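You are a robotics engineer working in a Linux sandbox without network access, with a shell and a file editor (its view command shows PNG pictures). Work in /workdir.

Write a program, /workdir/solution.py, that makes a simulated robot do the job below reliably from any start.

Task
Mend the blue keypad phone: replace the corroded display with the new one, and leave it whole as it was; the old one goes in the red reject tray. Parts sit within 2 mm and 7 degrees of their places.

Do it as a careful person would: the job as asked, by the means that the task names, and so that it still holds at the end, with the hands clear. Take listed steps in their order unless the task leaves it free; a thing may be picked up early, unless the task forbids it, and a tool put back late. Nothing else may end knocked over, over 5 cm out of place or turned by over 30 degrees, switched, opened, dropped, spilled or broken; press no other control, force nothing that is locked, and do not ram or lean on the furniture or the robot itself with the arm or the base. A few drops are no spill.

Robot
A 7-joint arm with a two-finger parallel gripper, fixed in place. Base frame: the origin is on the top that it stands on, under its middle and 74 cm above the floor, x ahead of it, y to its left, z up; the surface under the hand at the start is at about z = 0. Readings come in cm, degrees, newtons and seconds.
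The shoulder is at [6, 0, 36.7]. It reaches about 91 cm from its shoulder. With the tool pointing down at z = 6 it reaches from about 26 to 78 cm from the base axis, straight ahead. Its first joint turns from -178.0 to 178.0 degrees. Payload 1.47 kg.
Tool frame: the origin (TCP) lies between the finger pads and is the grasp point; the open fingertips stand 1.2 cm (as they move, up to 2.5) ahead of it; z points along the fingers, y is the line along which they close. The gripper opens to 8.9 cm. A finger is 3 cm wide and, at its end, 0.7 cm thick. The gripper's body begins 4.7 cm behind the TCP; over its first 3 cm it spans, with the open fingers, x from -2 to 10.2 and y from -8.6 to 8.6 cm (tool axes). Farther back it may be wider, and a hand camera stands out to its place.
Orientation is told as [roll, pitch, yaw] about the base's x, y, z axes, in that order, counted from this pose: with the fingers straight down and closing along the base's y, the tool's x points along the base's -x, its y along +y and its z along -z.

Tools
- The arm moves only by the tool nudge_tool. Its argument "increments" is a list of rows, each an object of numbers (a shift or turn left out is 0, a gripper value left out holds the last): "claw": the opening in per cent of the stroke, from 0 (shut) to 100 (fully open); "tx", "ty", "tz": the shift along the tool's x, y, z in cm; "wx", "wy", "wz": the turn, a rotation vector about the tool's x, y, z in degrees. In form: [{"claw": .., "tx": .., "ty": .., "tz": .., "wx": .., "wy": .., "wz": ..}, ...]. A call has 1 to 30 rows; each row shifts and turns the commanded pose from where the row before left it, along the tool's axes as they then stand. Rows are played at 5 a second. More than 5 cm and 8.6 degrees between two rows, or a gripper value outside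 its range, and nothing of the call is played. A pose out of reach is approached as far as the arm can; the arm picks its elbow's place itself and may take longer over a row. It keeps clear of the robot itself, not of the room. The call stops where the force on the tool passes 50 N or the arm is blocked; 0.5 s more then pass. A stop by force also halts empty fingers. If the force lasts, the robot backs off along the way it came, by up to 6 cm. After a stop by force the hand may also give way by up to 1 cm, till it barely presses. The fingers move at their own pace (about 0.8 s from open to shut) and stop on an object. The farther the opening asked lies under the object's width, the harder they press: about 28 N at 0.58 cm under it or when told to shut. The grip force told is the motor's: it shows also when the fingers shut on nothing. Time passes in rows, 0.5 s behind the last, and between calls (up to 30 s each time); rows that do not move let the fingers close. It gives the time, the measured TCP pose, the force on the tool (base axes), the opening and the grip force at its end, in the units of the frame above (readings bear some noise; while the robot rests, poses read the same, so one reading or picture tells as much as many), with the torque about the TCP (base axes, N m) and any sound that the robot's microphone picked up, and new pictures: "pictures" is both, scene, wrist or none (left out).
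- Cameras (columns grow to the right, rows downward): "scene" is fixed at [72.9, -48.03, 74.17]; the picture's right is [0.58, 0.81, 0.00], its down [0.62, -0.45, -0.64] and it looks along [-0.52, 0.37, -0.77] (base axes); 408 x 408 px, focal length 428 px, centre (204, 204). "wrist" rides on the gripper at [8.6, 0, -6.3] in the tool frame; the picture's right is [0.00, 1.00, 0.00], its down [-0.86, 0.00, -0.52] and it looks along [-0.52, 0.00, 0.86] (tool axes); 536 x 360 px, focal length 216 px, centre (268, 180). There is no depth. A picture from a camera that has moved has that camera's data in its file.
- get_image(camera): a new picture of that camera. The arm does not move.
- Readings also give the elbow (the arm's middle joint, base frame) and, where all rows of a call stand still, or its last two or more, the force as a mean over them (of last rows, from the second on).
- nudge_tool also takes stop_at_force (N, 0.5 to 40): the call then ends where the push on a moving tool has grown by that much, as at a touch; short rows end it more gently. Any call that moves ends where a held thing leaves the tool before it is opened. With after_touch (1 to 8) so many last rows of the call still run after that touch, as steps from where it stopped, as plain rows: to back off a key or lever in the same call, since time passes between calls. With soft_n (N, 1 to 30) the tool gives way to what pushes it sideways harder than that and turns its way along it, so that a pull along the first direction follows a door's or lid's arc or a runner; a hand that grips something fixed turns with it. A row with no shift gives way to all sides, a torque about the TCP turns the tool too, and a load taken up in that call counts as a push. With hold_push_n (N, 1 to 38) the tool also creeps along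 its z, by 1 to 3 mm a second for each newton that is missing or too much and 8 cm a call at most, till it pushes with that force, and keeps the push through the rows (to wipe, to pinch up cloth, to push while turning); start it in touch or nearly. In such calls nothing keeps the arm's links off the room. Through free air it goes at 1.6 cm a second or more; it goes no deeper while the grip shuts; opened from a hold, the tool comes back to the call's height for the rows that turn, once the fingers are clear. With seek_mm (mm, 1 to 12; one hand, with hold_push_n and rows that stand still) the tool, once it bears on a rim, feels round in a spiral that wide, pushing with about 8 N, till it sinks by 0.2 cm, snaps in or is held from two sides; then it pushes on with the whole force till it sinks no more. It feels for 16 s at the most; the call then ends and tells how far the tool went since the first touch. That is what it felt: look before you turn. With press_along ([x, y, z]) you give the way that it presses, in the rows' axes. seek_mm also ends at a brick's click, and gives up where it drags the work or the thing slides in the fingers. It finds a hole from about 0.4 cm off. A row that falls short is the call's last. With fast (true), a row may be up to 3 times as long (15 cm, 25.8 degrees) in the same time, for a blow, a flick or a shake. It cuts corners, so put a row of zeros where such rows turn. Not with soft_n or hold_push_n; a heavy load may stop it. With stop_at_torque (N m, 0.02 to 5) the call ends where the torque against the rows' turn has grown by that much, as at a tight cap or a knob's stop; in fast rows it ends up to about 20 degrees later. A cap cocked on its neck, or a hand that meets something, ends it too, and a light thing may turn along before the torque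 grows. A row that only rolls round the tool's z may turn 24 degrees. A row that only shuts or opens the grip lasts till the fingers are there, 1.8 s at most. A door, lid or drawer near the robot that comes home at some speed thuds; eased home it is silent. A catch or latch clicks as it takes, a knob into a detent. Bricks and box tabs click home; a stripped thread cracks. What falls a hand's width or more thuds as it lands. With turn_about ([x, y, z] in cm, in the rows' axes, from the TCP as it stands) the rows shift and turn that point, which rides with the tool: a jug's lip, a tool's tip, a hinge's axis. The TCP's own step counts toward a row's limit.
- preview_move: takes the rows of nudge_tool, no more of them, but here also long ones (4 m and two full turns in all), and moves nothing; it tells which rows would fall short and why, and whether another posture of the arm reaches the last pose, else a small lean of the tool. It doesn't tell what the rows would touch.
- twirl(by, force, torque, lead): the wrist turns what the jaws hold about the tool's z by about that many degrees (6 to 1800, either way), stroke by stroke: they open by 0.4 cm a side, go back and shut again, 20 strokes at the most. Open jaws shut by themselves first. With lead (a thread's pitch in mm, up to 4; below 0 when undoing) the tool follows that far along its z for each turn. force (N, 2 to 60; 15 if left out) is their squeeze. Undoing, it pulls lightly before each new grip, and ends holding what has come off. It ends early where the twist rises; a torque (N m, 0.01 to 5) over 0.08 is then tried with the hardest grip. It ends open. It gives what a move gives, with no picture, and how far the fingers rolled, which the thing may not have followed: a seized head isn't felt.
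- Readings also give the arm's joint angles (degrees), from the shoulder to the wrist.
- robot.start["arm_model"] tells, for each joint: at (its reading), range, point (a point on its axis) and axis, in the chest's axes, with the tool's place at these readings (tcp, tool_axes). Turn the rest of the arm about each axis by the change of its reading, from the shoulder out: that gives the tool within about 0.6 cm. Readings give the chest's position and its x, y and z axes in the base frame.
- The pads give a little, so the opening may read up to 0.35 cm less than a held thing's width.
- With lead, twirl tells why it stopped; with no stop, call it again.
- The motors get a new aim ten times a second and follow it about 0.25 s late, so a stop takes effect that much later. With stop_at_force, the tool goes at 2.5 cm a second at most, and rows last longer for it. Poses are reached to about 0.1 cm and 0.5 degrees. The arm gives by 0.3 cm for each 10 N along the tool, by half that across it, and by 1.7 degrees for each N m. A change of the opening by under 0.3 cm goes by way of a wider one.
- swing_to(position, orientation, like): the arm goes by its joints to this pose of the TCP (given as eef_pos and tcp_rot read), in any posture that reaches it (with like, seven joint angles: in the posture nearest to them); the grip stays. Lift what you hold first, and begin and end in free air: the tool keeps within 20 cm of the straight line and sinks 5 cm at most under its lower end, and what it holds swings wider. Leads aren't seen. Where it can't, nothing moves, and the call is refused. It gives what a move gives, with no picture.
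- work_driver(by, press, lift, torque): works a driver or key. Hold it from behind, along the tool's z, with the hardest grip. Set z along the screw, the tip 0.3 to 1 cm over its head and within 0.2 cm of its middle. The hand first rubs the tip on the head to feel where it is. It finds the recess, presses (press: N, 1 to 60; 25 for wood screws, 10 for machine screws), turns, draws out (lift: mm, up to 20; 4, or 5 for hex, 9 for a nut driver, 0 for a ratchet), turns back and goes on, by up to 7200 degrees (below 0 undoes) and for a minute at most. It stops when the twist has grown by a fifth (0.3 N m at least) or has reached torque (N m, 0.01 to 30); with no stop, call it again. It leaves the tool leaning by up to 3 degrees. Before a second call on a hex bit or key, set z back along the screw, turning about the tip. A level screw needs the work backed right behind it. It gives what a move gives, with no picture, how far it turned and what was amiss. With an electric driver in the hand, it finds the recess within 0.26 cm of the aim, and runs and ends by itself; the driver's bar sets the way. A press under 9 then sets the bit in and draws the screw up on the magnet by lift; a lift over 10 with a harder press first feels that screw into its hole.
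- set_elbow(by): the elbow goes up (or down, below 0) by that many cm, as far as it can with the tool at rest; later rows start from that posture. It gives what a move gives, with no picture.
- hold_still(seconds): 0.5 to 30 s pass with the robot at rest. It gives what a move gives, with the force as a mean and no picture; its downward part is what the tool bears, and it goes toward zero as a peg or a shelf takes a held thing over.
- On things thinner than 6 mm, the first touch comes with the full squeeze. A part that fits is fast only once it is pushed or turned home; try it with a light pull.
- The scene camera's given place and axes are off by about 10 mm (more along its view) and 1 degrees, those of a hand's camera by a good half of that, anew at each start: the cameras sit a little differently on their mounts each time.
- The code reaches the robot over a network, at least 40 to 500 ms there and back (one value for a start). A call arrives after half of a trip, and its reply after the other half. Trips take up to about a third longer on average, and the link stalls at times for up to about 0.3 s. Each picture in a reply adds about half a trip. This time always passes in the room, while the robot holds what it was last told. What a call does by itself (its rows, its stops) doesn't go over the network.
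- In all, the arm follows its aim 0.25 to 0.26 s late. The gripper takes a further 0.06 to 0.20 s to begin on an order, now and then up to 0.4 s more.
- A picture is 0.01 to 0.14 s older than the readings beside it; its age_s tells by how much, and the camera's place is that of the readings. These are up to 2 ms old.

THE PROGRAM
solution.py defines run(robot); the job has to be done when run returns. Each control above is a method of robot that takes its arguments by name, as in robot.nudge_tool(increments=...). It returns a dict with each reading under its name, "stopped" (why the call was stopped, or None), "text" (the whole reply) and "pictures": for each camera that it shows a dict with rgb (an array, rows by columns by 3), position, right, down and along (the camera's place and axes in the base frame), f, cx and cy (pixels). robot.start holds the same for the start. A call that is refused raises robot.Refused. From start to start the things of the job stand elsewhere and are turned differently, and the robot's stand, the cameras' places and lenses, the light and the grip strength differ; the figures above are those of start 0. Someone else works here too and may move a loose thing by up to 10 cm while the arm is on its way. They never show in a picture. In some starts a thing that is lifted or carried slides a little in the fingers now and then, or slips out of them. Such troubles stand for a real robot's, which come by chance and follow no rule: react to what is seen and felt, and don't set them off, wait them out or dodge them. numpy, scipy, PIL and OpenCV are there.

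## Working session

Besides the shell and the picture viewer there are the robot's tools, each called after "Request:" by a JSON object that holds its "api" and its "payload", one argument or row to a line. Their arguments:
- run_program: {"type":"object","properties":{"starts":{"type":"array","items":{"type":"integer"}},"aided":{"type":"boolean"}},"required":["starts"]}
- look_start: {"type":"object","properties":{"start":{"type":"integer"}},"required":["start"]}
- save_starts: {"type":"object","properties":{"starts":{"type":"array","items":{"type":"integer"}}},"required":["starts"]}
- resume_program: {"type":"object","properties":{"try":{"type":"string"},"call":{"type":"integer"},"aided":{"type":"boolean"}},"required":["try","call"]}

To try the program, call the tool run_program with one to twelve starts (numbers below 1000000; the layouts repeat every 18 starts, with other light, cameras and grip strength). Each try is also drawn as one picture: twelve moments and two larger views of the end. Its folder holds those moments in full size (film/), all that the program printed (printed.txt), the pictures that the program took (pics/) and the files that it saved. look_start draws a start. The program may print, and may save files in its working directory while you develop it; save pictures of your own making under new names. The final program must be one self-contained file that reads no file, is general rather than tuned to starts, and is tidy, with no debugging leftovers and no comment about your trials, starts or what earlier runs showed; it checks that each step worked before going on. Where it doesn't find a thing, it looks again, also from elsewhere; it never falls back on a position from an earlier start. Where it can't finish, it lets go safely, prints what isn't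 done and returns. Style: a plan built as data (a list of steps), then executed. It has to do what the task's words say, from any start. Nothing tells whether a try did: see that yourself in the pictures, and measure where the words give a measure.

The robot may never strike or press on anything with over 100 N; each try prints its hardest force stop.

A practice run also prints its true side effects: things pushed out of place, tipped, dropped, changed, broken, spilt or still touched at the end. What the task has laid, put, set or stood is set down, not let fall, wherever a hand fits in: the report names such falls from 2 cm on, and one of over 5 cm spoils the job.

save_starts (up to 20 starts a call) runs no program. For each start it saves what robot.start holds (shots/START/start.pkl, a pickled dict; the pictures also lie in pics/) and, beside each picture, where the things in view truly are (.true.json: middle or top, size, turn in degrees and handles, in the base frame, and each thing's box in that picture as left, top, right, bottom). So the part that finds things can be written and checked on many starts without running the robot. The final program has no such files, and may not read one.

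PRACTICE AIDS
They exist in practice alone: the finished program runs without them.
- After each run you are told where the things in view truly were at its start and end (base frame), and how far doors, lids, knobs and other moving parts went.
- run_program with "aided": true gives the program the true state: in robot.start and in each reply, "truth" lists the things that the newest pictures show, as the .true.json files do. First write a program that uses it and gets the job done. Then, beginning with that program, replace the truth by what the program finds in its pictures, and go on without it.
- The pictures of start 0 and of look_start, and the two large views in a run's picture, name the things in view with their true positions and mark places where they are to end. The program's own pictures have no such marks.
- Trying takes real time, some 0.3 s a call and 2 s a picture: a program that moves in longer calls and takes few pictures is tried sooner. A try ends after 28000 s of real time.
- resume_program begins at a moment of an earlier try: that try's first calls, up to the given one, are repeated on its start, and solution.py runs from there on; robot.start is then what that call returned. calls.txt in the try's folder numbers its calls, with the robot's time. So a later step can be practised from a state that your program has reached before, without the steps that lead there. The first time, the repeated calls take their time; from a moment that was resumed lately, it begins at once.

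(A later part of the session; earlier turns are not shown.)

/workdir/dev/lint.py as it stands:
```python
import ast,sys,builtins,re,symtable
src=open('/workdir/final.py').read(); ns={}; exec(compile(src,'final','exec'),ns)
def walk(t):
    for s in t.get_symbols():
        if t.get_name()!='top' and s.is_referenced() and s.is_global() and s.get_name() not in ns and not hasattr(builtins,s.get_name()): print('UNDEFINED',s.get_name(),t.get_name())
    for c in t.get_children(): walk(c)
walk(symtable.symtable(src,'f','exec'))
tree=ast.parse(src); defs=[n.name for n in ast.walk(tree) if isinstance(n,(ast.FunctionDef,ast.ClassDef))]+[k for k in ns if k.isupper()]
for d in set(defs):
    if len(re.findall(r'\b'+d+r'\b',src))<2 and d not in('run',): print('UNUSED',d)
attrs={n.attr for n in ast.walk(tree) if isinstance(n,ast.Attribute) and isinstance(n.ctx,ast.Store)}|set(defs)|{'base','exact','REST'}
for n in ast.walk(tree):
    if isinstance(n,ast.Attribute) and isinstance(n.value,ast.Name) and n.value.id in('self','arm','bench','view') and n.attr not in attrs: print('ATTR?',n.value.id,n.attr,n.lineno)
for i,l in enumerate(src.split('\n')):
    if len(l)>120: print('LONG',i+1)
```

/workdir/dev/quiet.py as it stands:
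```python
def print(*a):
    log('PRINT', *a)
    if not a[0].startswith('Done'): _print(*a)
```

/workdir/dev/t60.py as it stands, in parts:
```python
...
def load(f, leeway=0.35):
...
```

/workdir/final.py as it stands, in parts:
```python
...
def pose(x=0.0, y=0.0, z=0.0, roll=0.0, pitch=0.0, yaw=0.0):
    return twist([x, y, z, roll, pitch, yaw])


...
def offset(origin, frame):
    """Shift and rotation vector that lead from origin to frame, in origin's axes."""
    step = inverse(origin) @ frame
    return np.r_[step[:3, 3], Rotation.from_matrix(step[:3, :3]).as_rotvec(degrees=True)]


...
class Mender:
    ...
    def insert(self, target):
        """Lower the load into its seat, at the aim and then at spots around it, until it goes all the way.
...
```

Request:
{"api": "run_program", "payload": {
  "starts": [312,313,314,315,316,317,318,319,320,321,322,323],
  "aided": true
}}

```text
start 312: the program ran to its end; ended at 349 s after 305 calls; force stops 0; side effects: none; picture: runs/085_start312/film.png
truly, at the start (base frame, cm): new display middle [20.7, -2.5, 1.6], turned -123.0 degrees; phone fascia middle [24.7, 10.6, 2.2], turned -135.0 degrees; grey inner housing middle [24.7, 10.6, 2.7], turned -135.0 degrees; blue battery cover middle [24.7, 10.6, 3.7], turned -135.0 degrees; tray top [37.9, 19.9, 0.4], turned -143.0 degrees; leaflet middle [40.6, -5.2, 13.3], turned -135.0 degrees; red reject tray middle [37.9, 19.9, 1.0], turned -143.0 degrees; small parts board middle [20.7, -2.5, 0.7], turned -123.0 degrees
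truly, at the end (base frame, cm): phone fascia middle [24.7, 10.6, 2.2], turned -135.0 degrees; grey inner housing middle [24.7, 10.6, 2.7], turned -135.0 degrees; blue battery cover middle [24.7, 10.6, 3.7], turned -135.0 degrees; corroded display middle [37.9, 19.9, 0.7], turned -143.0 degrees; tray top [37.9, 19.9, 0.4], turned -143.0 degrees; red reject tray middle [37.9, 19.9, 1.0], turned -143.0 degrees; leaflet middle [40.6, -5.2, 13.3], turned -135.0 degrees; small parts board middle [20.7, -2.5, 0.7], turned -123.0 degrees

start 313: the program ran to its end; ended at 402 s after 446 calls; force stops 0; side effects: none; picture: runs/085_start313/film.png
truly, at the start (base frame, cm): new display middle [-2.7, -19.6, 1.6], turned 163.0 degrees; phone fascia middle [10.6, -24.7, 2.2], turned 135.0 degrees; grey inner housing middle [10.6, -24.7, 2.7], turned 135.0 degrees; blue battery cover middle [10.6, -24.7, 3.7], turned 135.0 degrees; tray top [27.5, -44.9, 0.4], turned 123.0 degrees; leaflet middle [0.2, -44.7, 13.3], turned 135.0 degrees; small parts board middle [-2.7, -19.6, 0.7], turned 163.0 degrees; red reject tray middle [27.5, -44.9, 1.0], turned 123.0 degrees
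truly, at the end (base frame, cm): phone fascia middle [10.6, -24.7, 2.2], turned 135.0 degrees; grey inner housing middle [10.6, -24.7, 2.7], turned 135.0 degrees; blue battery cover middle [10.6, -24.7, 3.7], turned 135.0 degrees; corroded display middle [27.6, -44.8, 0.7], turned 123.0 degrees; tray top [27.6, -44.9, 0.4], turned 123.0 degrees; leaflet middle [0.2, -44.7, 13.3], turned 135.0 degrees; small parts board middle [-2.7, -19.6, 0.7], turned 163.0 degrees; red reject tray middle [27.6, -44.9, 1.0], turned 123.0 degrees

start 314: the program ran to its end; ended at 445 s after 346 calls; force stops 0; side effects: none; picture: runs/085_start314/film.png
truly, at the start (base frame, cm): new display middle [6.2, -16.9, 1.6], turned 99.0 degrees; phone fascia middle [17.7, -24.7, 2.2], turned 135.0 degrees; grey inner housing middle [17.7, -24.7, 2.7], turned 135.0 degrees; blue battery cover middle [17.7, -24.7, 3.7], turned 135.0 degrees; tray top [28.2, -39.6, 0.4], turned 120.0 degrees; red reject tray middle [28.2, -39.6, 1.0], turned 120.0 degrees
truly, at the end (base frame, cm): phone fascia middle [17.7, -24.7, 2.2], turned 135.0 degrees; grey inner housing middle [17.7, -24.7, 2.7], turned 135.0 degrees; blue battery cover middle [17.7, -24.7, 3.7], turned 135.0 degrees; corroded display middle [28.1, -39.5, 0.7], turned 150.0 degrees; tray top [28.2, -39.6, 0.4], turned 120.0 degrees; small parts board middle [6.2, -16.9, 0.7], turned 99.0 degrees; leaflet middle [3.2, -41.7, 13.3], turned 134.0 degrees; red reject tray middle [28.2, -39.6, 1.0], turned 120.0 degrees

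start 315: the program ran to its end; ended at 608 s after 431 calls; force stops 0; side effects: none; picture: runs/085_start315/film.png
truly, at the start (base frame, cm): new display middle [24.3, -4.7, 1.6], turned -125.0 degrees; phone fascia middle [24.7, 17.7, 2.2], turned -135.0 degrees; grey inner housing middle [24.7, 17.7, 2.7], turned -135.0 degrees; blue battery cover middle [24.7, 17.7, 3.7], turned -135.0 degrees; tray top [34.0, 34.5, 0.4], turned -135.0 degrees; red reject tray middle [34.0, 34.5, 1.0], turned -135.0 degrees; leaflet middle [48.8, 11.6, 13.3], turned -134.0 degrees; small parts board middle [24.3, -4.7, 0.7], turned -125.0 degrees
truly, at the end (base frame, cm): phone fascia middle [24.7, 17.7, 2.2], turned -135.0 degrees; grey inner housing middle [24.7, 17.7, 2.7], turned -135.0 degrees; blue battery cover middle [24.7, 17.7, 3.7], turned -135.0 degrees; corroded display middle [34.1, 34.5, 0.7], turned -134.0 degrees; tray top [34.0, 34.5, 0.4], turned -135.0 degrees; red reject tray middle [34.0, 34.5, 1.0], turned -135.0 degrees; leaflet middle [48.8, 11.6, 13.3], turned -134.0 degrees; small parts board middle [24.3, -4.7, 0.7], turned -125.0 degrees
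Trying again: the hand did not get where it was sent.
Trying again: the fingers did not close on the battery cover.

start 316: the program ran to its end; ended at 462 s after 333 calls; force stops 0; side effects: none; picture: runs/085_start316/film.png
truly, at the start (base frame, cm): new display middle [18.1, 2.0, 1.6], turned -104.0 degrees; phone fascia middle [24.7, 17.7, 2.2], turned -135.0 degrees; grey inner housing middle [24.7, 17.7, 2.7], turned -135.0 degrees; blue battery cover middle [24.7, 17.7, 3.7], turned -135.0 degrees; tray top [37.7, 37.7, 0.4], turned -112.0 degrees; red reject tray middle [37.7, 37.7, 1.0], turned -112.0 degrees
truly, at the end (base frame, cm): phone fascia middle [24.7, 17.7, 2.2], turned -135.0 degrees; grey inner housing middle [24.7, 17.7, 2.7], turned -135.0 degrees; blue battery cover middle [24.7, 17.7, 3.7], turned -135.0 degrees; corroded display middle [37.9, 37.9, 0.7], turned -141.0 degrees; tray top [37.7, 37.7, 0.4], turned -112.0 degrees; leaflet middle [40.6, 1.9, 13.3], turned -135.0 degrees; small parts board middle [18.1, 2.0, 0.7], turned -104.0 degrees; red reject tray middle [37.7, 37.7, 1.0], turned -112.0 degrees

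start 317: the program ran to its end; ended at 402 s after 284 calls; force stops 0; side effects: none; picture: runs/085_start317/film.png
truly, at the start (base frame, cm): new display middle [12.7, -55.8, 1.6], turned -54.0 degrees; phone fascia middle [10.0, -35.0, 2.2], turned -90.0 degrees; grey inner housing middle [10.0, -35.0, 2.7], turned -90.0 degrees; blue battery cover middle [10.0, -35.0, 3.7], turned -90.0 degrees; tray top [12.3, -18.6, 0.4], turned -115.0 degrees; leaflet middle [32.2, -36.1, 13.3], turned -90.0 degrees; red reject tray middle [12.3, -18.6, 1.0], turned -115.0 degrees
truly, at the end (base frame, cm): phone fascia middle [10.0, -35.0, 2.2], turned -90.0 degrees; grey inner housing middle [10.0, -35.0, 2.7], turned -90.0 degrees; blue battery cover middle [10.0, -35.0, 3.7], turned -90.0 degrees; corroded display middle [12.3, -18.8, 0.7], turned -85.0 degrees; tray top [12.3, -18.6, 0.4], turned -115.0 degrees; leaflet middle [32.2, -36.1, 13.3], turned -90.0 degrees; red reject tray middle [12.3, -18.6, 1.0], turned -115.0 degrees; small parts board middle [12.7, -55.8, 0.7], turned -54.0 degrees

start 318: the program ran to its end; ended at 487 s after 401 calls; force stops 0; side effects: none; picture: runs/085_start318/film.png
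truly, at the start (base frame, cm): new display middle [1.6, -18.1, 1.6], turned 111.0 degrees; phone fascia middle [17.7, -24.7, 2.2], turned 135.0 degrees; grey inner housing middle [17.7, -24.7, 2.7], turned 135.0 degrees; blue battery cover middle [17.7, -24.7, 3.7], turned 135.0 degrees; tray top [34.8, -41.6, 0.4], turned 99.0 degrees; red reject tray middle [34.8, -41.6, 1.0], turned 99.0 degrees; leaflet middle [1.0, -39.5, 13.3], turned 135.0 degrees
truly, at the end (base frame, cm): phone fascia middle [17.7, -24.7, 2.2], turned 135.0 degrees; grey inner housing middle [17.7, -24.7, 2.7], turned 135.0 degrees; blue battery cover middle [17.7, -24.7, 3.7], turned 135.0 degrees; corroded display middle [35.1, -41.4, 0.7], turned 129.0 degrees; tray top [34.8, -41.6, 0.4], turned 99.0 degrees; leaflet middle [1.0, -39.5, 13.3], turned 135.0 degrees; small parts board middle [1.6, -18.1, 0.7], turned 111.0 degrees; red reject tray middle [34.8, -41.6, 1.0], turned 99.0 degrees
Trying again: the inner housing does not go into its seat.

start 319: the program ran to its end; ended at 373 s after 294 calls; force stops 0; side effects: none; picture: runs/085_start319/film.png
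truly, at the start (base frame, cm): new display middle [4.8, -19.1, 1.6], turned 122.0 degrees; phone fascia middle [17.7, -24.7, 2.2], turned 135.0 degrees; grey inner housing middle [17.7, -24.7, 2.7], turned 135.0 degrees; blue battery cover middle [17.7, -24.7, 3.7], turned 135.0 degrees; tray top [32.3, -38.6, 0.4], turned 136.0 degrees; leaflet middle [5.8, -43.6, 13.3], turned 134.0 degrees; small parts board middle [4.8, -19.1, 0.7], turned 122.0 degrees
truly, at the end (base frame, cm): grey inner housing middle [17.7, -24.7, 2.7], turned 135.0 degrees; blue battery cover middle [17.7, -24.7, 3.7], turned 135.0 degrees; corroded display middle [32.3, -38.7, 0.7], turned 135.0 degrees; tray top [32.3, -38.6, 0.4], turned 136.0 degrees; small parts board middle [4.8, -19.1, 0.7], turned 122.0 degrees; leaflet middle [5.8, -43.6, 13.3], turned 134.0 degrees; red reject tray middle [32.3, -38.6, 1.0], turned 136.0 degrees

start 320: the program ran to its end; ended at 398 s after 345 calls; force stops 0; side effects: none; picture: runs/085_start320/film.png
truly, at the start (base frame, cm): phone fascia middle [14.1, -28.3, 2.2], turned 135.0 degrees; grey inner housing middle [14.1, -28.3, 2.7], turned 135.0 degrees; blue battery cover middle [14.1, -28.3, 3.7], turned 135.0 degrees; tray top [35.2, -40.3, 0.4], turned 144.0 degrees; red reject tray middle [35.2, -40.3, 1.0], turned 144.0 degrees; leaflet middle [-4.0, -41.7, 13.3], turned 136.0 degrees
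truly, at the end (base frame, cm): grey inner housing middle [14.1, -28.3, 2.7], turned 135.0 degrees; blue battery cover middle [14.1, -28.3, 3.7], turned 135.0 degrees; tray top [35.2, -40.3, 0.4], turned 144.0 degrees; small parts board middle [3.0, -18.1, 0.7], turned 104.0 degrees; leaflet middle [-4.0, -41.7, 13.3], turned 136.0 degrees; red reject tray middle [35.2, -40.3, 1.0], turned 144.0 degrees
Trying again: the battery cover is not where it was.

start 321: the program ran to its end; ended at 388 s after 341 calls; force stops 0; side effects: none; picture: runs/085_start321/film.png
truly, at the start (base frame, cm): blue battery cover middle [17.7, -24.7, 3.7], turned 135.0 degrees; tray top [36.6, -41.1, 0.4], turned 151.0 degrees; red reject tray middle [36.6, -41.1, 1.0], turned 151.0 degrees
truly, at the end (base frame, cm): phone fascia middle [17.7, -24.7, 2.2], turned 135.0 degrees; grey inner housing middle [17.7, -24.7, 2.7], turned 135.0 degrees; blue battery cover middle [17.7, -24.7, 3.7], turned 135.0 degrees; corroded display middle [36.5, -40.9, 0.7], turned 151.0 degrees; tray top [36.6, -41.1, 0.4], turned 151.0 degrees; leaflet middle [1.9, -40.4, 13.3], turned 135.0 degrees; small parts board middle [1.2, -18.1, 0.7], turned 132.0 degrees; red reject tray middle [36.6, -41.1, 1.0], turned 151.0 degrees
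Trying again: the part slipped out of the fingers.

start 322: the program ran to its end; ended at 494 s after 367 calls; force stops 0; side effects: none; picture: runs/085_start322/film.png
truly, at the start (base frame, cm): new display middle [56.5, 7.8, 1.6], turned -32.0 degrees; phone fascia middle [35.0, 10.0, 2.2], turned 0.0 degrees; grey inner housing middle [35.0, 10.0, 2.7], turned 0.0 degrees; blue battery cover middle [35.0, 10.0, 3.7], turned 0.0 degrees; tray top [16.5, 14.2, 0.4], turned 15.0 degrees; small parts board middle [56.5, 7.8, 0.7], turned -32.0 degrees
truly, at the end (base frame, cm): phone fascia middle [35.0, 10.0, 2.2], turned 0.0 degrees; grey inner housing middle [35.0, 10.0, 2.7], turned 0.0 degrees; blue battery cover middle [35.0, 10.0, 3.7], turned 0.0 degrees; corroded display middle [16.5, 14.2, 0.7], turned 16.0 degrees; tray top [16.5, 14.2, 0.4], turned 15.0 degrees; leaflet middle [35.0, 32.4, 13.3], turned 0.0 degrees; red reject tray middle [16.5, 14.2, 1.0], turned 15.0 degrees; small parts board middle [56.5, 7.8, 0.7], turned -32.0 degrees
Trying again: the part slipped out of the fingers.
Trying again: there is no way to take hold of the battery cover.

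start 323: the program ran to its end; ended at 686 s after 456 calls; force stops 0; side effects: none; picture: runs/085_start323/film.png
truly, at the start (base frame, cm): new display middle [16.7, -5.6, 1.6], turned -141.0 degrees; grey inner housing middle [30.0, -5.0, 2.7], turned 180.0 degrees; blue battery cover middle [30.0, -5.0, 3.7], turned 180.0 degrees; tray top [52.8, 1.4, 0.4], turned -145.0 degrees; red reject tray middle [52.8, 1.4, 1.0], turned -145.0 degrees
truly, at the end (base frame, cm): grey inner housing middle [30.0, -5.0, 2.7], turned -180.0 degrees; blue battery cover middle [30.0, -5.0, 3.7], turned 180.0 degrees; corroded display middle [52.7, 1.6, 0.7], turned -174.0 degrees; tray top [52.8, 1.3, 0.4], turned -145.0 degrees; leaflet middle [29.9, -27.0, 13.3], turned 179.0 degrees; small parts board middle [16.6, -5.6, 0.7], turned -141.0 degrees; red reject tray middle [52.8, 1.3, 1.0], turned -145.0 degrees
Trying again: the new display is not where it was.
Trying again: the part slipped out of the fingers.
Trying again: there is no way to take hold of the battery cover.
Trying again: there is no way to take hold of the battery cover.
Trying again: there is no way to take hold of the battery cover.
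```

```bash
cd /workdir; cat > dev/inner.py <<'E'
"""last true pose of each part in the phone frame, per logged run"""
import sys; sys.path.insert(0,'/workdir')
import glob, pickle
from final import *
want = {'new display': (-3,0,2.0), 'red circuit board': (0.1,0,2.5), 'round speaker': (-3.8,0,2.6), 'purple keypad-phone battery': (1.8,0,3.3), 'grey inner housing': (0,0,1.9), 'blue battery cover': (0,0,3.3)}
for run in sys.argv[1:]:
    last = {}
    for f in sorted(glob.glob(run+'/*.pkl'), key=lambda s:int(s.split('/')[-1][:-4])):
        d = pickle.load(open(f,'rb'))
        for t in d['truth'] or []: last[t['name']] = t
    if not last: continue
    P = d['things']['phone']; bad = []
    for n, w in want.items():
        t = last.get(n)
        o = offset(P @ pose(*w), pose(*t['centre'][:2], t['foot_top_z'][0], yaw=t['yaw']))
        if np.hypot(*o[:2]) > 0.22 or abs(o[2]) > 0.06 or t['tilt'] > 1 or (abs(o[5]) > 3 and 'speaker' not in n): bad.append((n, o.round(2), t['tilt']))
    print(run, bad or 'all in place')
E
python dev/inner.py runs/08[345]_*
```

```text
runs/083_start10 all in place
runs/083_start168 all in place
runs/083_start172 all in place
runs/083_start46 all in place
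runs/083_start63 all in place
runs/083_start7 all in place
runs/083_start9 all in place
runs/083_start90009 all in place
runs/084_start300 all in place
runs/084_start301 all in place
runs/084_start302 all in place
runs/084_start303 all in place
runs/084_start304 all in place
runs/084_start305 all in place
runs/084_start306 all in place
runs/084_start307 all in place
runs/084_start308 all in place
runs/084_start309 all in place
runs/084_start310 all in place
runs/084_start311 all in place
runs/085_start312 all in place
runs/085_start313 all in place
runs/085_start314 all in place
runs/085_start315 all in place
runs/085_start316 all in place
runs/085_start317 all in place
runs/085_start318 all in place
runs/085_start319 all in place
runs/085_start320 all in place
runs/085_start321 all in place
runs/085_start322 all in place
runs/085_start323 all in place
```

```bash
cd /workdir && cat dev/build.sh && dev/build.sh final && wc -l solution.py && cp solution.py dev/final_v13.py && diff -rq src dev/src_v13
```

```text
#!/bin/bash
cd /workdir; cat src/p[1-5].py > final.py
if [ "$1" = final ]; then cp final.py solution.py; else cat final.py dev/wrap.py "$@" > solution.py; fi
python -c "import ast;ast.parse(open('solution.py').read())" && wc -l final.py
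python dev/lint.py
1898 final.py
1898 solution.py
```

```bash
cd /workdir && sed -n 1,620p solution.py
```

```text
"""Mend the blue keypad phone: swap its corroded display for the new one and close it again.

Lengths are in cm, angles in degrees and forces in newtons.  Poses are 4 x 4 matrices in the
robot's base frame.  The frame of a thing lies in the middle of its underside, with x along it.
"""
import contextlib
import itertools
from collections import namedtuple

import cv2
import numpy as np
from scipy.optimize import least_squares
from scipy.spatial.transform import Rotation

RANDOM = np.random.default_rng(1)


class Trouble(Exception):
    """Something that keeps a step from being done."""


class Slip(Trouble):
    """The held part has left the fingers."""


class Blocked(Trouble):
    """The hand did not get where it was sent."""


class Lost(Trouble):
    """A thing was not found, wherever it was looked for."""


# ---------------------------------------------------------------- poses

def twist(vector):
    """Pose(s) from a shift and a rotation vector."""
    vector = np.asarray(vector, float)
    result = np.zeros(vector.shape[:-1] + (4, 4))
    result[..., :3, :3] = Rotation.from_rotvec(vector[..., 3:], degrees=True).as_matrix()
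    result[..., :3, 3] = vector[..., :3]
    result[..., 3, 3] = 1
    return result


def pose(x=0.0, y=0.0, z=0.0, roll=0.0, pitch=0.0, yaw=0.0):
    return twist([x, y, z, roll, pitch, yaw])


def inverse(frame):
    return np.linalg.inv(frame)


def offset(origin, frame):
    """Shift and rotation vector that lead from origin to frame, in origin's axes."""
    step = inverse(origin) @ frame
    return np.r_[step[:3, 3], Rotation.from_matrix(step[:3, :3]).as_rotvec(degrees=True)]


def place(frame, points):
    """Points given in a frame (or in many frames), seen from outside it."""
    return points @ np.swapaxes(frame[..., :3, :3], -1, -2) + frame[..., None, :3, 3]


def raised(frame, height):
    return pose(z=height) @ frame


def heading(frame):
    return np.degrees(np.arctan2(frame[1, 0], frame[0, 0]))


def tilt(frame):
    return np.degrees(np.arccos(min(1.0, abs(frame[2, 2]))))


def levelled(frame, height=0.0):
    return pose(frame[0, 3], frame[1, 3], height, yaw=heading(frame))


def distance(first, second):
    return np.linalg.norm(first[:3, 3] - second[:3, 3])


# ---------------------------------------------------------------- what the things look like

# A block's top shows its colour.  Its outline is "sharp" (good for measuring), "faint" or None.
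Block = namedtuple("Block", "colour x y z outline corner", defaults=("sharp", 0.0))


def spaced(low, high, step):
    """Middles of equal cells, about one step long, between low and high."""
    count = max(1, int(round((high - low) / step)))
    return low + (np.arange(count) + 0.5) * (high - low) / count


def rim(block, step):
    """Points along the outline of a block, each with its outward direction."""
    (x0, x1), (y0, y1), corner = block.x, block.y, block.corner
    if 2 * corner >= x1 - x0 - 1e-6:
        angles = np.linspace(0, 2 * np.pi, max(8, int(12 * corner / step)), endpoint=False)
        return [((x0 + x1) / 2 + corner * c, (y0 + y1) / 2 + corner * s, c, s)
                for c, s in zip(np.cos(angles), np.sin(angles))]
    cut = max(corner, 0.15)
    along = spaced(x0 + cut, x1 - cut, step) if x1 - x0 > 2 * cut else []
    across = spaced(y0 + cut, y1 - cut, 0.7 * step) if y1 - y0 > 2 * cut else []
    return ([(x, y, 0, side) for x in along for y, side in ((y0, -1), (y1, 1))]
            + [(x, y, side, 0) for y in across for x, side in ((x0, -1), (x1, 1))])


class Shape:
    """A thing made of blocks: coloured spots and edges to see it by, and solids to keep clear of.

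    A small shape, which is easily matched by chance, has a handicap that is taken off its scores.
    """

    def __init__(self, blocks, clue, step, solids=None, frame=np.eye(4), handicap=0.0):
        self.clue, self.frame, self.handicap = clue, frame, handicap
        self.solids = np.array([block[1:4] for block in solids or blocks if block.z[1] > block.z[0]])
        spots, colours, edges = [], [], []
        for index, block in enumerate(blocks):
            grain = step / 2 if block.colour == clue and np.ptp(block.x) < 2 * step else step
            for x, y in itertools.product(spaced(*block.x, grain), spaced(*block.y, grain)):
                covered = any(b.x[0] - 0.1 < x < b.x[1] + 0.1 and b.y[0] - 0.1 < y < b.y[1] + 0.1
                              for b in blocks[index + 1:])
                if block.colour and not covered:
                    spots.append((x, y, block.z[1]))
                    colours.append(block.colour)
            for x, y, out_x, out_y in rim(block, 0.7 * step) if block.outline else []:
                wall, sharp = block.z[1] - block.z[0], block.outline == "sharp"
                edges.append((x, y, block.z[1], out_x, out_y, -wall, sharp, index))
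                if wall:
                    edges.append((x, y, block.z[0], out_x, out_y, wall, sharp, index))
        edges = np.array(edges)
        self.spots, self.colours = place(frame, np.array(spots)), np.array(colours)
        self.edges = place(frame, edges[:, :3])
        self.outward = np.c_[edges[:, 3:5], np.zeros(len(edges))] @ frame[:3, :3].T
        self.along = np.cross(frame[:3, 2], self.outward)
        self.wall = edges[:, 5]
        self.sharp = edges[:, 6] > 0
        self.block = edges[:, 7]


def span(first, second):
    return min(first, second), max(first, second)


def disc(radius, z):
    return Block(None, (-radius, radius), (-radius, radius), z, corner=radius)


def slots(height):
    return [Block(None, (x - 0.07, x + 0.07), (-0.65, 0.65), (height, height), "faint")
            for x in (-4.7, -4.3, -3.9, -3.5, -3.1)]


CORNERS = list(itertools.product((-1, 1), repeat=2))
PLATE = Block("dark", (-9, 9), (-5, 5), (0, 0.7), corner=0.6)
SCREWS = [Block(None, span(7.82 * a, 8.4 * a), span(3.82 * b, 4.4 * b), (0.83, 0.83), corner=0.29)
          for a, b in CORNERS]
GUIDES = [Block("amber", span(x0 * a, x1 * a), span(y0 * b, y1 * b), (1.76, 1.76))
          for x0, x1, y0, y1 in ((6.21, 6.66, 1.12, 2.75), (4.53, 6.16, 2.78, 3.25)) for a, b in CORNERS]
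FASCIA = Block(None, (-6.1, 6.1), (-2.7, 2.7), (0.8, 2.0), None)
KEYPAD = Block(None, (0.3, 4.9), (-2.1, 2.1), (2.0, 2.5), None)
PINS = [Block(None, (x - 0.15, x + 0.15), (y - 0.15, y + 0.15), (2.0, 2.8), None)
        for x, y in ((-0.3, 1.7), (5.3, -1.3))]
LID = Block("blue", (-6.1, 6.1), (-2.7, 2.7), (0.07, 0.7), corner=0.8)
SHELL = Block("grey", (-6.1, 6.1), (-2.7, 2.7), (-0.1, 1.34), corner=0.8)
BAY = [Block(None, span(1.8 + x0 * a, 1.8 + x1 * a), span(y0 * b, y1 * b), (1.4, 1.6), "faint")
       for x0, x1, y0, y1 in ((2.72, 2.86, 1.1, 2.06), (1.9, 2.86, 1.92, 2.06)) for a, b in CORNERS]
TAB = Block("orange", (1.39, 2.14), (-1.03, 1.03), (0.47, 0.47))
CONE = disc(0.67, (0.5, 0.5))

PHONE = Shape([PLATE] + SCREWS + [LID._replace(z=(3.37, 4.0))], "blue", 1.0,
              [PLATE, FASCIA, KEYPAD] + PINS + [guide._replace(z=(0.8, 1.8)) for guide in GUIDES])
COVER = Shape([LID, Block("light", (0.7, 3.2), (-0.15, 0.15), (0.8, 0.8), "faint")] + slots(0.8), "blue", 0.8)
HOUSING = Shape([SHELL, Block(None, (-0.9, -0.06), (-1.9, 1.9), (1.4, 1.9), None),
                 Block("purple", (-0.06, 4.5), (-1.9, 1.9), (1.4, 1.87))] + slots(1.4), "purple", 0.8)
EMPTY_HOUSING = Shape([SHELL] + slots(1.4) + BAY, "grey", 0.8, handicap=0.1)
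BATTERY = Shape([Block(None, (-2.7, 2.7), (-1.9, 1.9), (0, 0.47)),
                 Block(None, (-1.87, -1.86), (-1.9, 1.9), (0.47, 0.47)),
                 Block("purple", (-1.86, 2.7), (-1.9, 1.9), (0.47, 0.47), None)], "purple", 0.6)
BOARD = Shape([Block("red", (-5.5, 5.7), (-2.25, 2.25), (0, 0.04)),
               Block("light", (-2.2, 0.2), (-1.9, 0.7), (0.32, 0.32)),
               Block("light", (1.1, 3.7), (0.06, 1.75), (0.26, 0.26)),
               Block(None, (-4.9, -2.7), (-1.1, 1.1), (0.1, 0.27), None),
               Block("dark", (-4.2, -3.4), (-0.4, 0.4), (0.1, 0.6), None)], "red", 0.7)
SPEAKER = Shape([disc(0.885, (0, 0.5)), CONE, Block("dark", (-0.5, 0.5), (-0.5, 0.5), CONE.z, None)]
                + [Block("silver", (x, x), (y, y), CONE.z, None) for x, y, _, _ in rim(disc(0.82, CONE.z), 0.6)],
                "dark", 0.5, handicap=0.15)
OLD_DISPLAY = Shape([Block("stained", (-2.2, 2.2), (-1.9, 1.9), (-0.03, 0.41)), TAB], "orange", 0.5)
NEW_DISPLAY = Shape([Block("light", (-2.2, 2.2), (-1.9, 1.9), (-0.03, 0.41)), TAB], "orange", 0.5)
LOOK_ALIKE = {OLD_DISPLAY: NEW_DISPLAY, NEW_DISPLAY: OLD_DISPLAY}
STAND = Shape([Block("light", (-3.5, 3.5), (-3.0, 3.0), (0, 0.5)),
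               Block("light", (-1.6, 1.6), (-1.2, 1.2), (0.5, 1.1))], "light", 1.0)
TRAY = Shape([Block("red", (-6, 6), (-4.5, 4.5), (0, 2.0), corner=1.0)], "red", 1.0,
             [Block(None, (-6, 6), (-4.5, 4.5), (0, 0.4))]
             + [Block(None, span(5.6 * a, 6 * a), (-4.5, 4.5), (0, 2.0)) for a in (-1, 1)]
             + [Block(None, (-6, 6), span(4.1 * a, 4.5 * a), (0, 2.0)) for a in (-1, 1)])
LEAFLET = Shape([Block("table", (-21, 21), (-3, 0), (0, 0), None),
                 Block("paper", (-21, 21), (0.1, 9.7), (0, 0), "faint"),
                 Block("dark", (-14.5, -5.3), (3.3, 6.7), (0, 0), None),
                 Block("blue", (-13.5, -6.7), (5.5, 7.7), (0, 0), None),
                 Block("dark", (4.0, 16.3), (1.4, 8.2), (0, 0)),
                 Block("blue", (5.9, 14.3), (2.9, 6.7), (0, 0))], "blue", 1.2,
                [Block(None, (-21, 21), (0, 30.5), (-8, 0))], pose(roll=61))


# ---------------------------------------------------------------- seeing

# Ranges of log(red / green), log(blue / green) and log brightness, counted from the table top's,
# then the width of the fade beyond them and the weight of that colour as evidence.
PALETTE = {
    "table": ((-0.03, 0.05), (-0.07, 0.04), (-0.9, 0.3), 0.04, 1.0),
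    "paper": ((-0.09, 0.0), (0.06, 0.19), (-0.45, 0.7), 0.04, 1.0),
    "light": ((-0.1, 0.0), (0.06, 0.22), (-0.8, 0.7), 0.06, 1.0),
    "silver": ((-0.15, 1.5), (-0.2, 0.3), (-0.75, 0.9), 0.06, 1.0),
    "grey": ((-0.12, -0.03), (0.12, 0.26), (-0.95, 0.1), 0.06, 1.0),
    "dark": ((-0.18, 0.0), (0.12, 0.4), (-3.0, -0.85), 0.1, 1.0),
    "blue": ((-0.6, -0.26), (0.45, 0.9), (-1.7, 0.1), 0.12, 1.5),
    "purple": ((0.03, 0.5), (0.3, 1.0), (-1.7, 0.1), 0.1, 2.0),
    "red": ((0.4, 1.5), (-0.15, 0.25), (-1.9, 0.1), 0.15, 1.5),
    "orange": ((0.27, 0.6), (-1.4, -0.15), (-1.2, 0.3), 0.1, 3.0),
    "rust": ((0.14, 0.4), (-0.35, -0.05), (-1.5, -0.4), 0.06, 1.0),
    "verdigris": ((-0.55, -0.18), (-0.08, 0.16), (-1.4, -0.1), 0.06, 1.0),
}
TABLE_TONE = np.array([0.08, -0.2, 5.15])
FAINT_EDGE = 0.035
REACH = 85


def tones(rgb):
    logs = np.log(rgb + 8.0)
    return np.dstack([logs[..., 0] - logs[..., 1], logs[..., 2] - logs[..., 1], logs.mean(axis=2)])


def sample(image, pixels, method=cv2.INTER_LINEAR):
    """Values of an image at a 2-D array of pixel places; zero outside it."""
    return cv2.remap(image, (pixels - 0.5).astype(np.float32), None, method)


class Camera:
    """What has been learnt about a camera: the error of its given pose and the table's tone in it."""

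    def __init__(self):
        self.error = np.eye(4)
        self.table = TABLE_TONE.copy()


class View:
    """One picture, with the maps that poses are judged by.  Its leeway, from 0 to 1, allows for shade and sheen."""

    def __init__(self, picture, camera, leeway=0.0):
        self.camera, self.leeway = camera, leeway
        self.given = np.eye(4)
        self.given[:3, :3] = Rotation.from_matrix(
            np.array([picture[axis] for axis in ("right", "down", "along")]).T).as_matrix()
        self.given[:3, 3] = picture["position"]
        self.focal, self.centre = picture["f"], np.array([picture["cx"], picture["cy"]])
        self.rgb = cv2.GaussianBlur(np.asarray(picture["rgb"], np.float32), (0, 0), 0.6)
        self.tones = tones(self.rgb)
        self.open = np.ones(self.rgb.shape[:2], np.float32)
        self.maps = {}

    @property
    def frame(self):
        return self.given @ self.camera.error

    def project(self, points, frame=np.eye(4), eye=None):
        seen = place(inverse(self.frame if eye is None else eye) @ frame, points)
        return np.where(seen[..., 2:] > 0.5,
                        self.centre + self.focal * seen[..., :2] / np.maximum(seen[..., 2:], 0.5), -99.0)

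    def lift(self, pixels, height):
        """Points at the given heights that show at these pixels; nan where there are none."""
        rays = np.c_[(pixels - self.centre) / self.focal, np.ones(len(pixels))] @ self.frame[:3, :3].T
        reach = (height - self.frame[2, 3]) / np.where(rays[:, 2] < -0.05, rays[:, 2], np.nan)
        return self.frame[:3, 3] + rays * reach[:, None]

    def hide(self, corners, margin):
        """Leave out the part of the picture that a convex body covers."""
        seen = place(inverse(self.frame), corners)
        ahead, behind = seen[seen[:, 2] > 0.5, None], seen[seen[:, 2] <= 0.5]
        if not len(ahead):
            return
        cuts = ahead + (behind - ahead) * ((0.5 - ahead[..., 2]) / (behind - ahead)[..., 2])[..., None]
        seen = np.concatenate([ahead[:, 0], cuts.reshape(-1, 3)])
        hull = cv2.convexHull(np.round(self.centre + self.focal * seen[:, :2] / seen[:, 2:]).astype(np.int32))
        cv2.fillConvexPoly(self.open, hull, 0)
        cv2.polylines(self.open, [hull], True, 0, 2 * margin + 1)
        self.maps.clear()

    def learn_table(self, phone):
        """Take the table's tone from a ring around the phone's fixture."""
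        ring = np.array([(x, y, 0) for x, y, _, _ in rim(PLATE._replace(x=(-12, 12), y=(-8, 8)), 0.5)])
        pixels = self.project(ring, phone)
        found = sample(self.tones, pixels[None])[0]
        found = found[self.shows(pixels) & (np.abs(found - TABLE_TONE) < [0.2, 0.25, 1.0]).all(axis=1)]
        if len(found) > 20:
            self.camera.table = np.median(found, axis=0)
            self.maps.clear()

    def shows(self, pixels):
        return sample(self.open, pixels[None])[0] > 0.99

    def reference(self):
        """Tone of the table top in this picture, whose exposure may differ from the last one's."""
        if "reference" not in self.maps:
            alike = np.abs(self.tones[..., :2] - self.camera.table[:2]).max(axis=2) < 0.04
            level = np.percentile(self.tones[alike, 2], 65) if alike.mean() > 0.03 else self.camera.table[2]
            self.maps["reference"] = np.r_[self.camera.table[:2], level].astype(np.float32)
        return self.maps["reference"]

    def share(self, colour):
        """From 0 to 1, how well each pixel matches a colour."""
        if colour == "stained":
            stains = np.maximum(self.share("rust"), self.share("verdigris"))
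            return cv2.dilate(cv2.blur(stains, (2, 2)), np.ones((7, 7)))
        *ranges, fade, _ = PALETTE[colour]
        low, high = np.array(ranges, np.float32).T + self.reference()
        if colour != "table":
            low[2], fade = low[2] - 0.8 * self.leeway, fade * (1 + self.leeway)
< truncated lines 323-338 >
...s,
                                       np.float32([1, 0, 1]) * FAINT_EDGE ** 2).astype(np.float32)
        return self.maps[blur]


def visible_edges(shape, frame, view):
    """Indices of the edge points that a view shows, with their pixels and the edges' normals there."""
    pixels = view.project(shape.edges, frame)
    run = view.project(shape.edges + 0.05 * shape.along, frame) - pixels
    normals = run[:, ::-1] * [1, -1] / np.maximum(np.linalg.norm(run, axis=1, keepdims=True), 1e-9)
    other_end = view.project(shape.edges + shape.wall[:, None] * shape.frame[:3, 2], frame)
    wall_pixels = np.abs(((other_end - pixels) * normals).sum(axis=1))
    facing = ((place(inverse(frame), view.frame[None, :3, 3]) - shape.edges) * shape.outward).sum(axis=1) > 0
    seen = (shape.wall <= 0) | (facing & (wall_pixels > 3.5))
    index = np.flatnonzero(seen & view.shows(pixels + 3 * normals) & view.shows(pixels - 3 * normals))
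    return index, pixels[index], normals[index]


def colour_score(shape, frames, view, blur):
    pixels = view.project(shape.spots, frames)
    total, weights = 0.0, 0.0
    for colour in np.unique(shape.colours):
        chosen = shape.colours == colour
        weight = PALETTE[colour][-1] if colour in PALETTE else 1.0
        total = total + weight * sample(view.evidence(colour, blur), pixels[:, chosen]).sum(axis=1)
        weights += weight * chosen.sum()
    return total / weights


def edge_score(shape, frames, view, blur):
    """Mean contrast, from 0 to 1, across the edges; the first frame decides which of them show."""
    index, _, normals = visible_edges(shape, frames[0], view)
    if len(index) < 8:
        return np.zeros(len(frames))
    products = sample(view.contrast(blur), view.project(shape.edges[index], frames))
    mix = np.c_[normals[:, 0] ** 2, 2 * normals[:, 0] * normals[:, 1], normals[:, 1] ** 2]
    strength = np.sqrt(np.maximum((products * mix).sum(axis=2), 0))
    return (strength / (strength + FAINT_EDGE)).mean(axis=1)


def match(shape, frames, views, blur):
    """How well a shape in each of these poses explains the views: about 1 if it is there, 0 if not."""
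    return np.mean([0.5 * colour_score(shape, frames, view, blur) + edge_score(shape, frames, view, blur)
                    for view in views], axis=0) - shape.handicap


def climb(shape, start, views, spread, rounds=8, count=250):
    """Random search around a pose, narrowing round by round."""
    best, cover = np.zeros(6), np.diag(np.square(spread))
    for blur in np.geomspace(3.0, 0.8, 3).repeat(rounds // 3 + 1)[-rounds:]:
        trials = RANDOM.multivariate_normal(best, cover, count)
        trials[0] = best
        scores = match(shape, start @ twist(trials), views, blur) - 0.002 * np.square(trials / spread).sum(axis=1)
        elite = trials[np.argsort(-scores)[:count // 12]]
        best = elite[:count // 25].mean(axis=0)
        cover = 0.8 * (elite - best).T @ (elite - best) / len(elite) + 0.15 * cover
    return start @ twist(best)


def measure_edges(shape, frame, view, reach):
    """Edge points of the shape, with the places and normals of the picture's edges next to them."""
    index, pixels, normals = visible_edges(shape, frame, view)
    keep = shape.sharp[index]
    index, pixels, normals = index[keep], pixels[keep], normals[keep]
    if not len(index):
        return index, pixels, normals
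    steps = np.arange(-reach - 1, reach + 1.01, 0.25)
    lines = pixels[:, None] + steps[:, None] * normals[:, None]
    sideways = (normals[:, ::-1] * [1, -1])[:, None]
    profile = np.mean([sample(view.rgb, lines + s * sideways, cv2.INTER_CUBIC) for s in (-1.5, 0, 1.5)], axis=0)
    slope = np.linalg.norm(profile[:, 4:] - profile[:, :-4], axis=2) / np.exp(view.reference()[2])
    before, middle, after, steps = slope[:, :-2], slope[:, 1:-1], slope[:, 2:], steps[3:-3]
    merit = np.where((middle >= before) & (middle > after), middle * np.exp(-np.square(steps / reach)), 0)
    row, peak = np.arange(len(index)), merit.argmax(axis=1)
    bend = np.minimum((before - 2 * middle + after)[row, peak], -1e-9)
    shift = steps[peak] + 0.125 * np.clip((before - after)[row, peak] / bend, -1, 1)
    keep = merit[row, peak] > FAINT_EDGE
    return index[keep], (pixels + shift[:, None] * normals)[keep], normals[keep]


def edge_errors(shape, frame, view, measured, eye=None):
    index, pixels, normals = measured
    return ((view.project(shape.edges[index], frame, eye) - pixels) * normals).sum(axis=1)


def polish(shape, frame, views, prior, spread):
    """Least-squares fit of the edges, held to a prior pose as firmly as its spread says."""
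    for reach in (2.5, 2.0, 1.5):
        measured = [measure_edges(shape, frame, view, reach) for view in views]

        def errors(step):
            trial = frame @ twist(step)
            misses = np.concatenate([edge_errors(shape, trial, *pair) for pair in zip(views, measured)])
            return np.r_[misses / np.sqrt(np.hypot(misses, 0.5) / 0.5), offset(prior, trial) / spread]

        frame = frame @ twist(least_squares(errors, np.zeros(6), x_scale=[1, 1, 1, 10, 10, 10], max_nfev=8).x)
    return frame


def quality(shape, frame, views):
    return match(shape, frame[None], views, 0.8)[0]


def track(shape, start, views, spread):
    """Pose of a shape that should be near the given one, and how well it matches there."""
    frame = polish(shape, climb(shape, start, views, np.array(spread)), views, start, np.array(spread))
    return frame, quality(shape, frame, views)


def best_fit(fits):
    return max(fits, key=lambda fit: fit[1])


def crossing(frames, views):
    """The first of these poses, moved to where the views' lines of sight to them come closest together."""
    eyes = np.array([view.frame[:3, 3:] for view in views])
    rays = np.array(frames)[:, :3, 3:] - eyes
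    across = np.eye(3) - rays @ rays.swapaxes(1, 2) / (rays.swapaxes(1, 2) @ rays)
    point = np.linalg.lstsq(across.sum(axis=0), (across @ eyes).sum(axis=0)[:, 0], rcond=None)[0]
    return pose(*point - frames[0][:3, 3]) @ frames[0]


def guesses(shape, view, heights, count=4000):
    """Level poses, turned at random, that put the shape's telling colour where the view has it."""
    _, blobs = cv2.connectedComponents((view.evidence(shape.clue, 0.8) > 0.2).astype(np.uint8))
    rows, columns = np.nonzero(blobs)
    if not len(rows):
        return np.zeros((0, 4, 4))
    odds = np.bincount(blobs.ravel())[blobs[rows, columns]] ** -0.5
    chosen = RANDOM.choice(len(rows), count, p=odds / odds.sum())
    frames = twist(np.outer(RANDOM.uniform(-180, 180, count), [0, 0, 0, 0, 0, 1]))
    arms = np.einsum("kij,kj->ki", frames[:, :3, :3], RANDOM.choice(shape.spots[shape.colours == shape.clue], count))
    levels = RANDOM.choice(heights, count) + arms[:, 2]
    frames[:, :3, 3] = view.lift(np.c_[columns[chosen], rows[chosen]] + 0.5, levels) - arms
    return frames[np.hypot(frames[:, 0, 3], frames[:, 1, 3]) < REACH]


def speaker_guesses(view):
    """Level poses that put the speaker's cone on a round dark patch of the view, whose size tells how far it is."""
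    eye, frames = view.frame[:3, 3], []
    for level in view.reference()[2] + np.arange(-1.8, -0.3, 0.1):
        patches = ((view.tones[..., 2] < level) * view.open).astype(np.uint8)
        for outline in cv2.findContours(patches, cv2.RETR_LIST, cv2.CHAIN_APPROX_NONE)[0]:
            points = view.lift(outline[:, 0] + 0.5, 0)
            middle = points.mean(axis=0)
            radii = np.linalg.norm(points - middle, axis=1)
            if len(radii) > 16 and radii.std() < 0.12 * radii.mean():
                frames.append(raised(pose(*eye + (middle - eye) * CONE.corner / radii.mean()), -CONE.z[1]))
    return np.array([frame for frame in frames if abs(frame[2, 3]) < 3.5])


def search(shape, view, heights, spread, count=3):
    """Likely poses of a shape anywhere in a view, best first, each with its quality."""
    trials, found = speaker_guesses(view) if shape is SPEAKER else guesses(shape, view, heights), []
    if not len(trials):
        return found
    trials = trials[np.argsort(-colour_score(shape, trials, view, 2.0))[:150]].repeat(12, axis=0)
    trials = trials @ twist(RANDOM.normal(size=(len(trials), 6)) * spread)
    trials = trials[np.argsort(-colour_score(shape, trials, view, 1.5))]
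    while len(trials) and len(found) < count:
        first = trials[0]
        found.append(track(shape, first, [view], spread))
        near = np.linalg.norm(trials[:, :2, 3] - first[:2, 3], axis=1) < np.ptp(shape.spots[:, 1])
        trials = trials[~near | (trials[:, :3, 0] @ first[:3, 0] < 0.7)]
    return sorted(found, key=lambda result: -result[1])


def search_near(shape, view, last, spread):
    """Likely poses of a shape that has no telling colour, if it has fallen or slid from about its last pose."""
    scatter = np.array([2, 3, 0.8, 20, 4, 8])
    trials = levelled(last, 1.2) @ twist(np.r_[np.zeros((1, 6)), RANDOM.normal(size=(6000, 6)) * scatter])
    found = [track(shape, climb(shape, trial, [view], 0.6 * scatter), [view], spread)
             for trial in trials[np.argsort(-match(shape, trials, [view], 3.0))[:3]]]
    return [(frame, score) for frame, score in found if tilt(frame) < 45]


def calibrate(views, phone):
    """Fit the camera's error and the phone's pose to views from several sides; gives the pose."""
    camera, slack = views[0].camera, np.array([0.6, 0.6, 0.6, 0.8, 0.8, 0.8])
    frames = [track(PHONE, phone, [view], (0.8, 0.8, 0.5, 1, 1, 2))[0] for view in views]
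    for _ in range(3):
        measured = [measure_edges(PHONE, frame, view, 1.5) for frame, view in zip(frames, views)]

        def errors(step):
            error, trial = camera.error @ twist(step[:6]), phone @ pose(step[6], step[7], yaw=step[8])
            misses = [edge_errors(PHONE, trial, view, edges, view.given @ error)
                      for view, edges in zip(views, measured)]
            return np.concatenate([*misses, 0.3 * offset(np.eye(4), error) / slack])

        step = least_squares(errors, np.zeros(9), loss="soft_l1", f_scale=0.4).x
        camera.error, phone = camera.error @ twist(step[:6]), phone @ pose(step[6], step[7], yaw=step[8])
        frames = [phone] * len(views)
    return phone


# ---------------------------------------------------------------- the hand, its reach and its room

STROKE = 8.9
SHOULDER = np.array([6.0, 0.0, 36.7])
DOWN = pose(roll=180)
SINK = np.array([0, 0, -1.0])
HAND = [((-2.2, 2.2), (-4.8, 4.8), (-8, -4.7)), ((-3.2, 3.2), (-4.8, 4.8), (-14, -8)),      # palm
        ((-5.2, -2), (-1.9, 1.9), (-13.2, -7.7)), ((-1, 1), (-5.9, 5.9), (-16.2, -14)),    # fittings
        ((7, 10.6), (-1.6, 1.6), (-9.3, -5.5)), ((3, 8), (-0.7, 0.7), (-12.5, -7.7)),      # camera
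        ((-4.2, 4.2), (-1.8, 1.8), (-30, -12)), ((-1.8, 1.8), (-4.2, 4.2), (-30, -12))]    # wrist
FINGER = [(1.5, 0.7, 0, 1.2), (1.5, 1.3, 1.2, 3.7), (1.2, 2.7, 3.7, 4.8), (1.2, 4.1, 4.8, 8.5)]
PLATFORM = np.array([(-13.2, 13.2), (-12.2, 21.4), (6.5, 10)])
PEDESTAL = [PLATFORM, ((-9, 9), (-9, 9), (0, 6.5)), ((0, 12), (-6, 6), (10, 45))]
Boxes = namedtuple("Boxes", "centres axes halves")


def fingertip(width):
    """How far the fingertips stand ahead of the TCP at this opening."""
    return np.interp(width, [0, 2.67, 4.01, 4.87, 5.81, 7.1, STROKE], [2.43, 2.5, 2.42, 2.33, 2.15, 1.85, 1.22])


def fingers(width):
    tip, gap = fingertip(width), width / 2
    return [((-half, half), span(side * gap, side * (gap + thickness)), (tip - back, tip - front))
            for side in (-1, 1) for half, thickness, front, back in FINGER]


def corners(extent):
    return np.array(list(itertools.product(*extent)), float)


def boxes(frames, extents, margin=0.0):
    """The boxes that these extents make in each of the frames."""
    frames, extents = np.reshape(frames, (-1, 4, 4)), np.asarray(extents, float)
    return Boxes(place(frames, extents.mean(axis=2)).reshape(-1, 3),
                 frames[:, :3, :3].repeat(len(extents), axis=0),
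                 np.tile(np.ptp(extents, axis=2) / 2 + margin, (len(frames), 1)))


def collides(frames, extents, obstacles, margin=0.0):
    """For each frame, whether a box that rides on it meets an obstacle (separating axis test)."""
    riders = boxes(frames, extents, margin)
    sizes = [np.einsum("kij,kj->ki", np.abs(group.axes), group.halves) for group in (riders, obstacles)]
    gaps = obstacles.centres - riders.centres[:, None]
    i, j = np.nonzero((np.abs(gaps) < sizes[0][:, None] + sizes[1]).all(axis=2))
    own, other = riders.axes[i].swapaxes(1, 2), obstacles.axes[j].swapaxes(1, 2)
    axes = np.concatenate([own, other, np.cross(own[:, :, None], other[:, None]).reshape(-1, 9, 3)], axis=1)
    depth = (np.abs(axes @ riders.axes[i]) @ riders.halves[i][..., None]
             + np.abs(axes @ obstacles.axes[j]) @ obstacles.halves[j][..., None]
             - np.abs(axes @ gaps[i, j][..., None]))
    hit = np.zeros(len(riders.centres), bool)
    hit[i[(depth > -1e-9).all(axis=(1, 2))]] = True
    return hit.reshape(-1, len(extents)).any(axis=1)


def in_reach(frames):
    """Whether the arm can fold enough for each tool pose, without its elbow sticking far out behind."""
    upper_arm, forearm, hand, wrist_offset = 29.8, 35.1, 24.7, 7.6
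    axis = frames[:, :3, 2]
    wrist = frames[:, :3, 3] - hand * axis - SHOULDER
    aside = wrist - axis * (wrist * axis).sum(axis=1, keepdims=True)
    wrist -= wrist_offset * aside / np.linalg.norm(aside, axis=1, keepdims=True)
    gap = np.linalg.norm(wrist, axis=1)
    bend = np.arccos(np.clip((upper_arm ** 2 + gap ** 2 - forearm ** 2) / (2 * upper_arm * gap), -1, 1))
    overhang = -upper_arm * np.cos(np.arcsin(wrist[:, 2] / gap) + bend)
    return (gap > 14.1) & (gap < 61) & (overhang < 12) & (np.abs(polar(frames)[:, 5]) < 168)


# ---------------------------------------------------------------- ways for the hand

def polar(frames):
    """Bearing, radius and height about the first joint, two leans, and the camera's turn from outward."""
    x, y = frames[..., 0, 3] - SHOULDER[0], frames[..., 1, 3] - SHOULDER[1]
    bearing = np.degrees(np.arctan2(y, x))[..., None]
    turns = Rotation.from_matrix((twist(bearing * [0, 0, 0, 0, 0, -1]) @ frames @ DOWN)[..., :3, :3])
    return np.concatenate([bearing, np.stack([np.hypot(x, y), frames[..., 2, 3]], axis=-1),
                           turns.as_euler("XYZ", degrees=True)], axis=-1)


def from_polar(stations):
    swing = Rotation.from_rotvec(stations[..., :1] * [0, 0, 1], degrees=True)
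    points = swing.apply(stations[..., [1, 0, 2]] * [1, 0, 1]) + SHOULDER * [1, 1, 0]
    turns = swing * Rotation.from_euler("XYZ", stations[..., 3:], degrees=True)
    return twist(np.concatenate([points, turns.as_rotvec(degrees=True)], axis=-1)) @ DOWN


def effort(first, second):
    """Length of the way between polar stations, with four degrees counting as a centimetre."""
```

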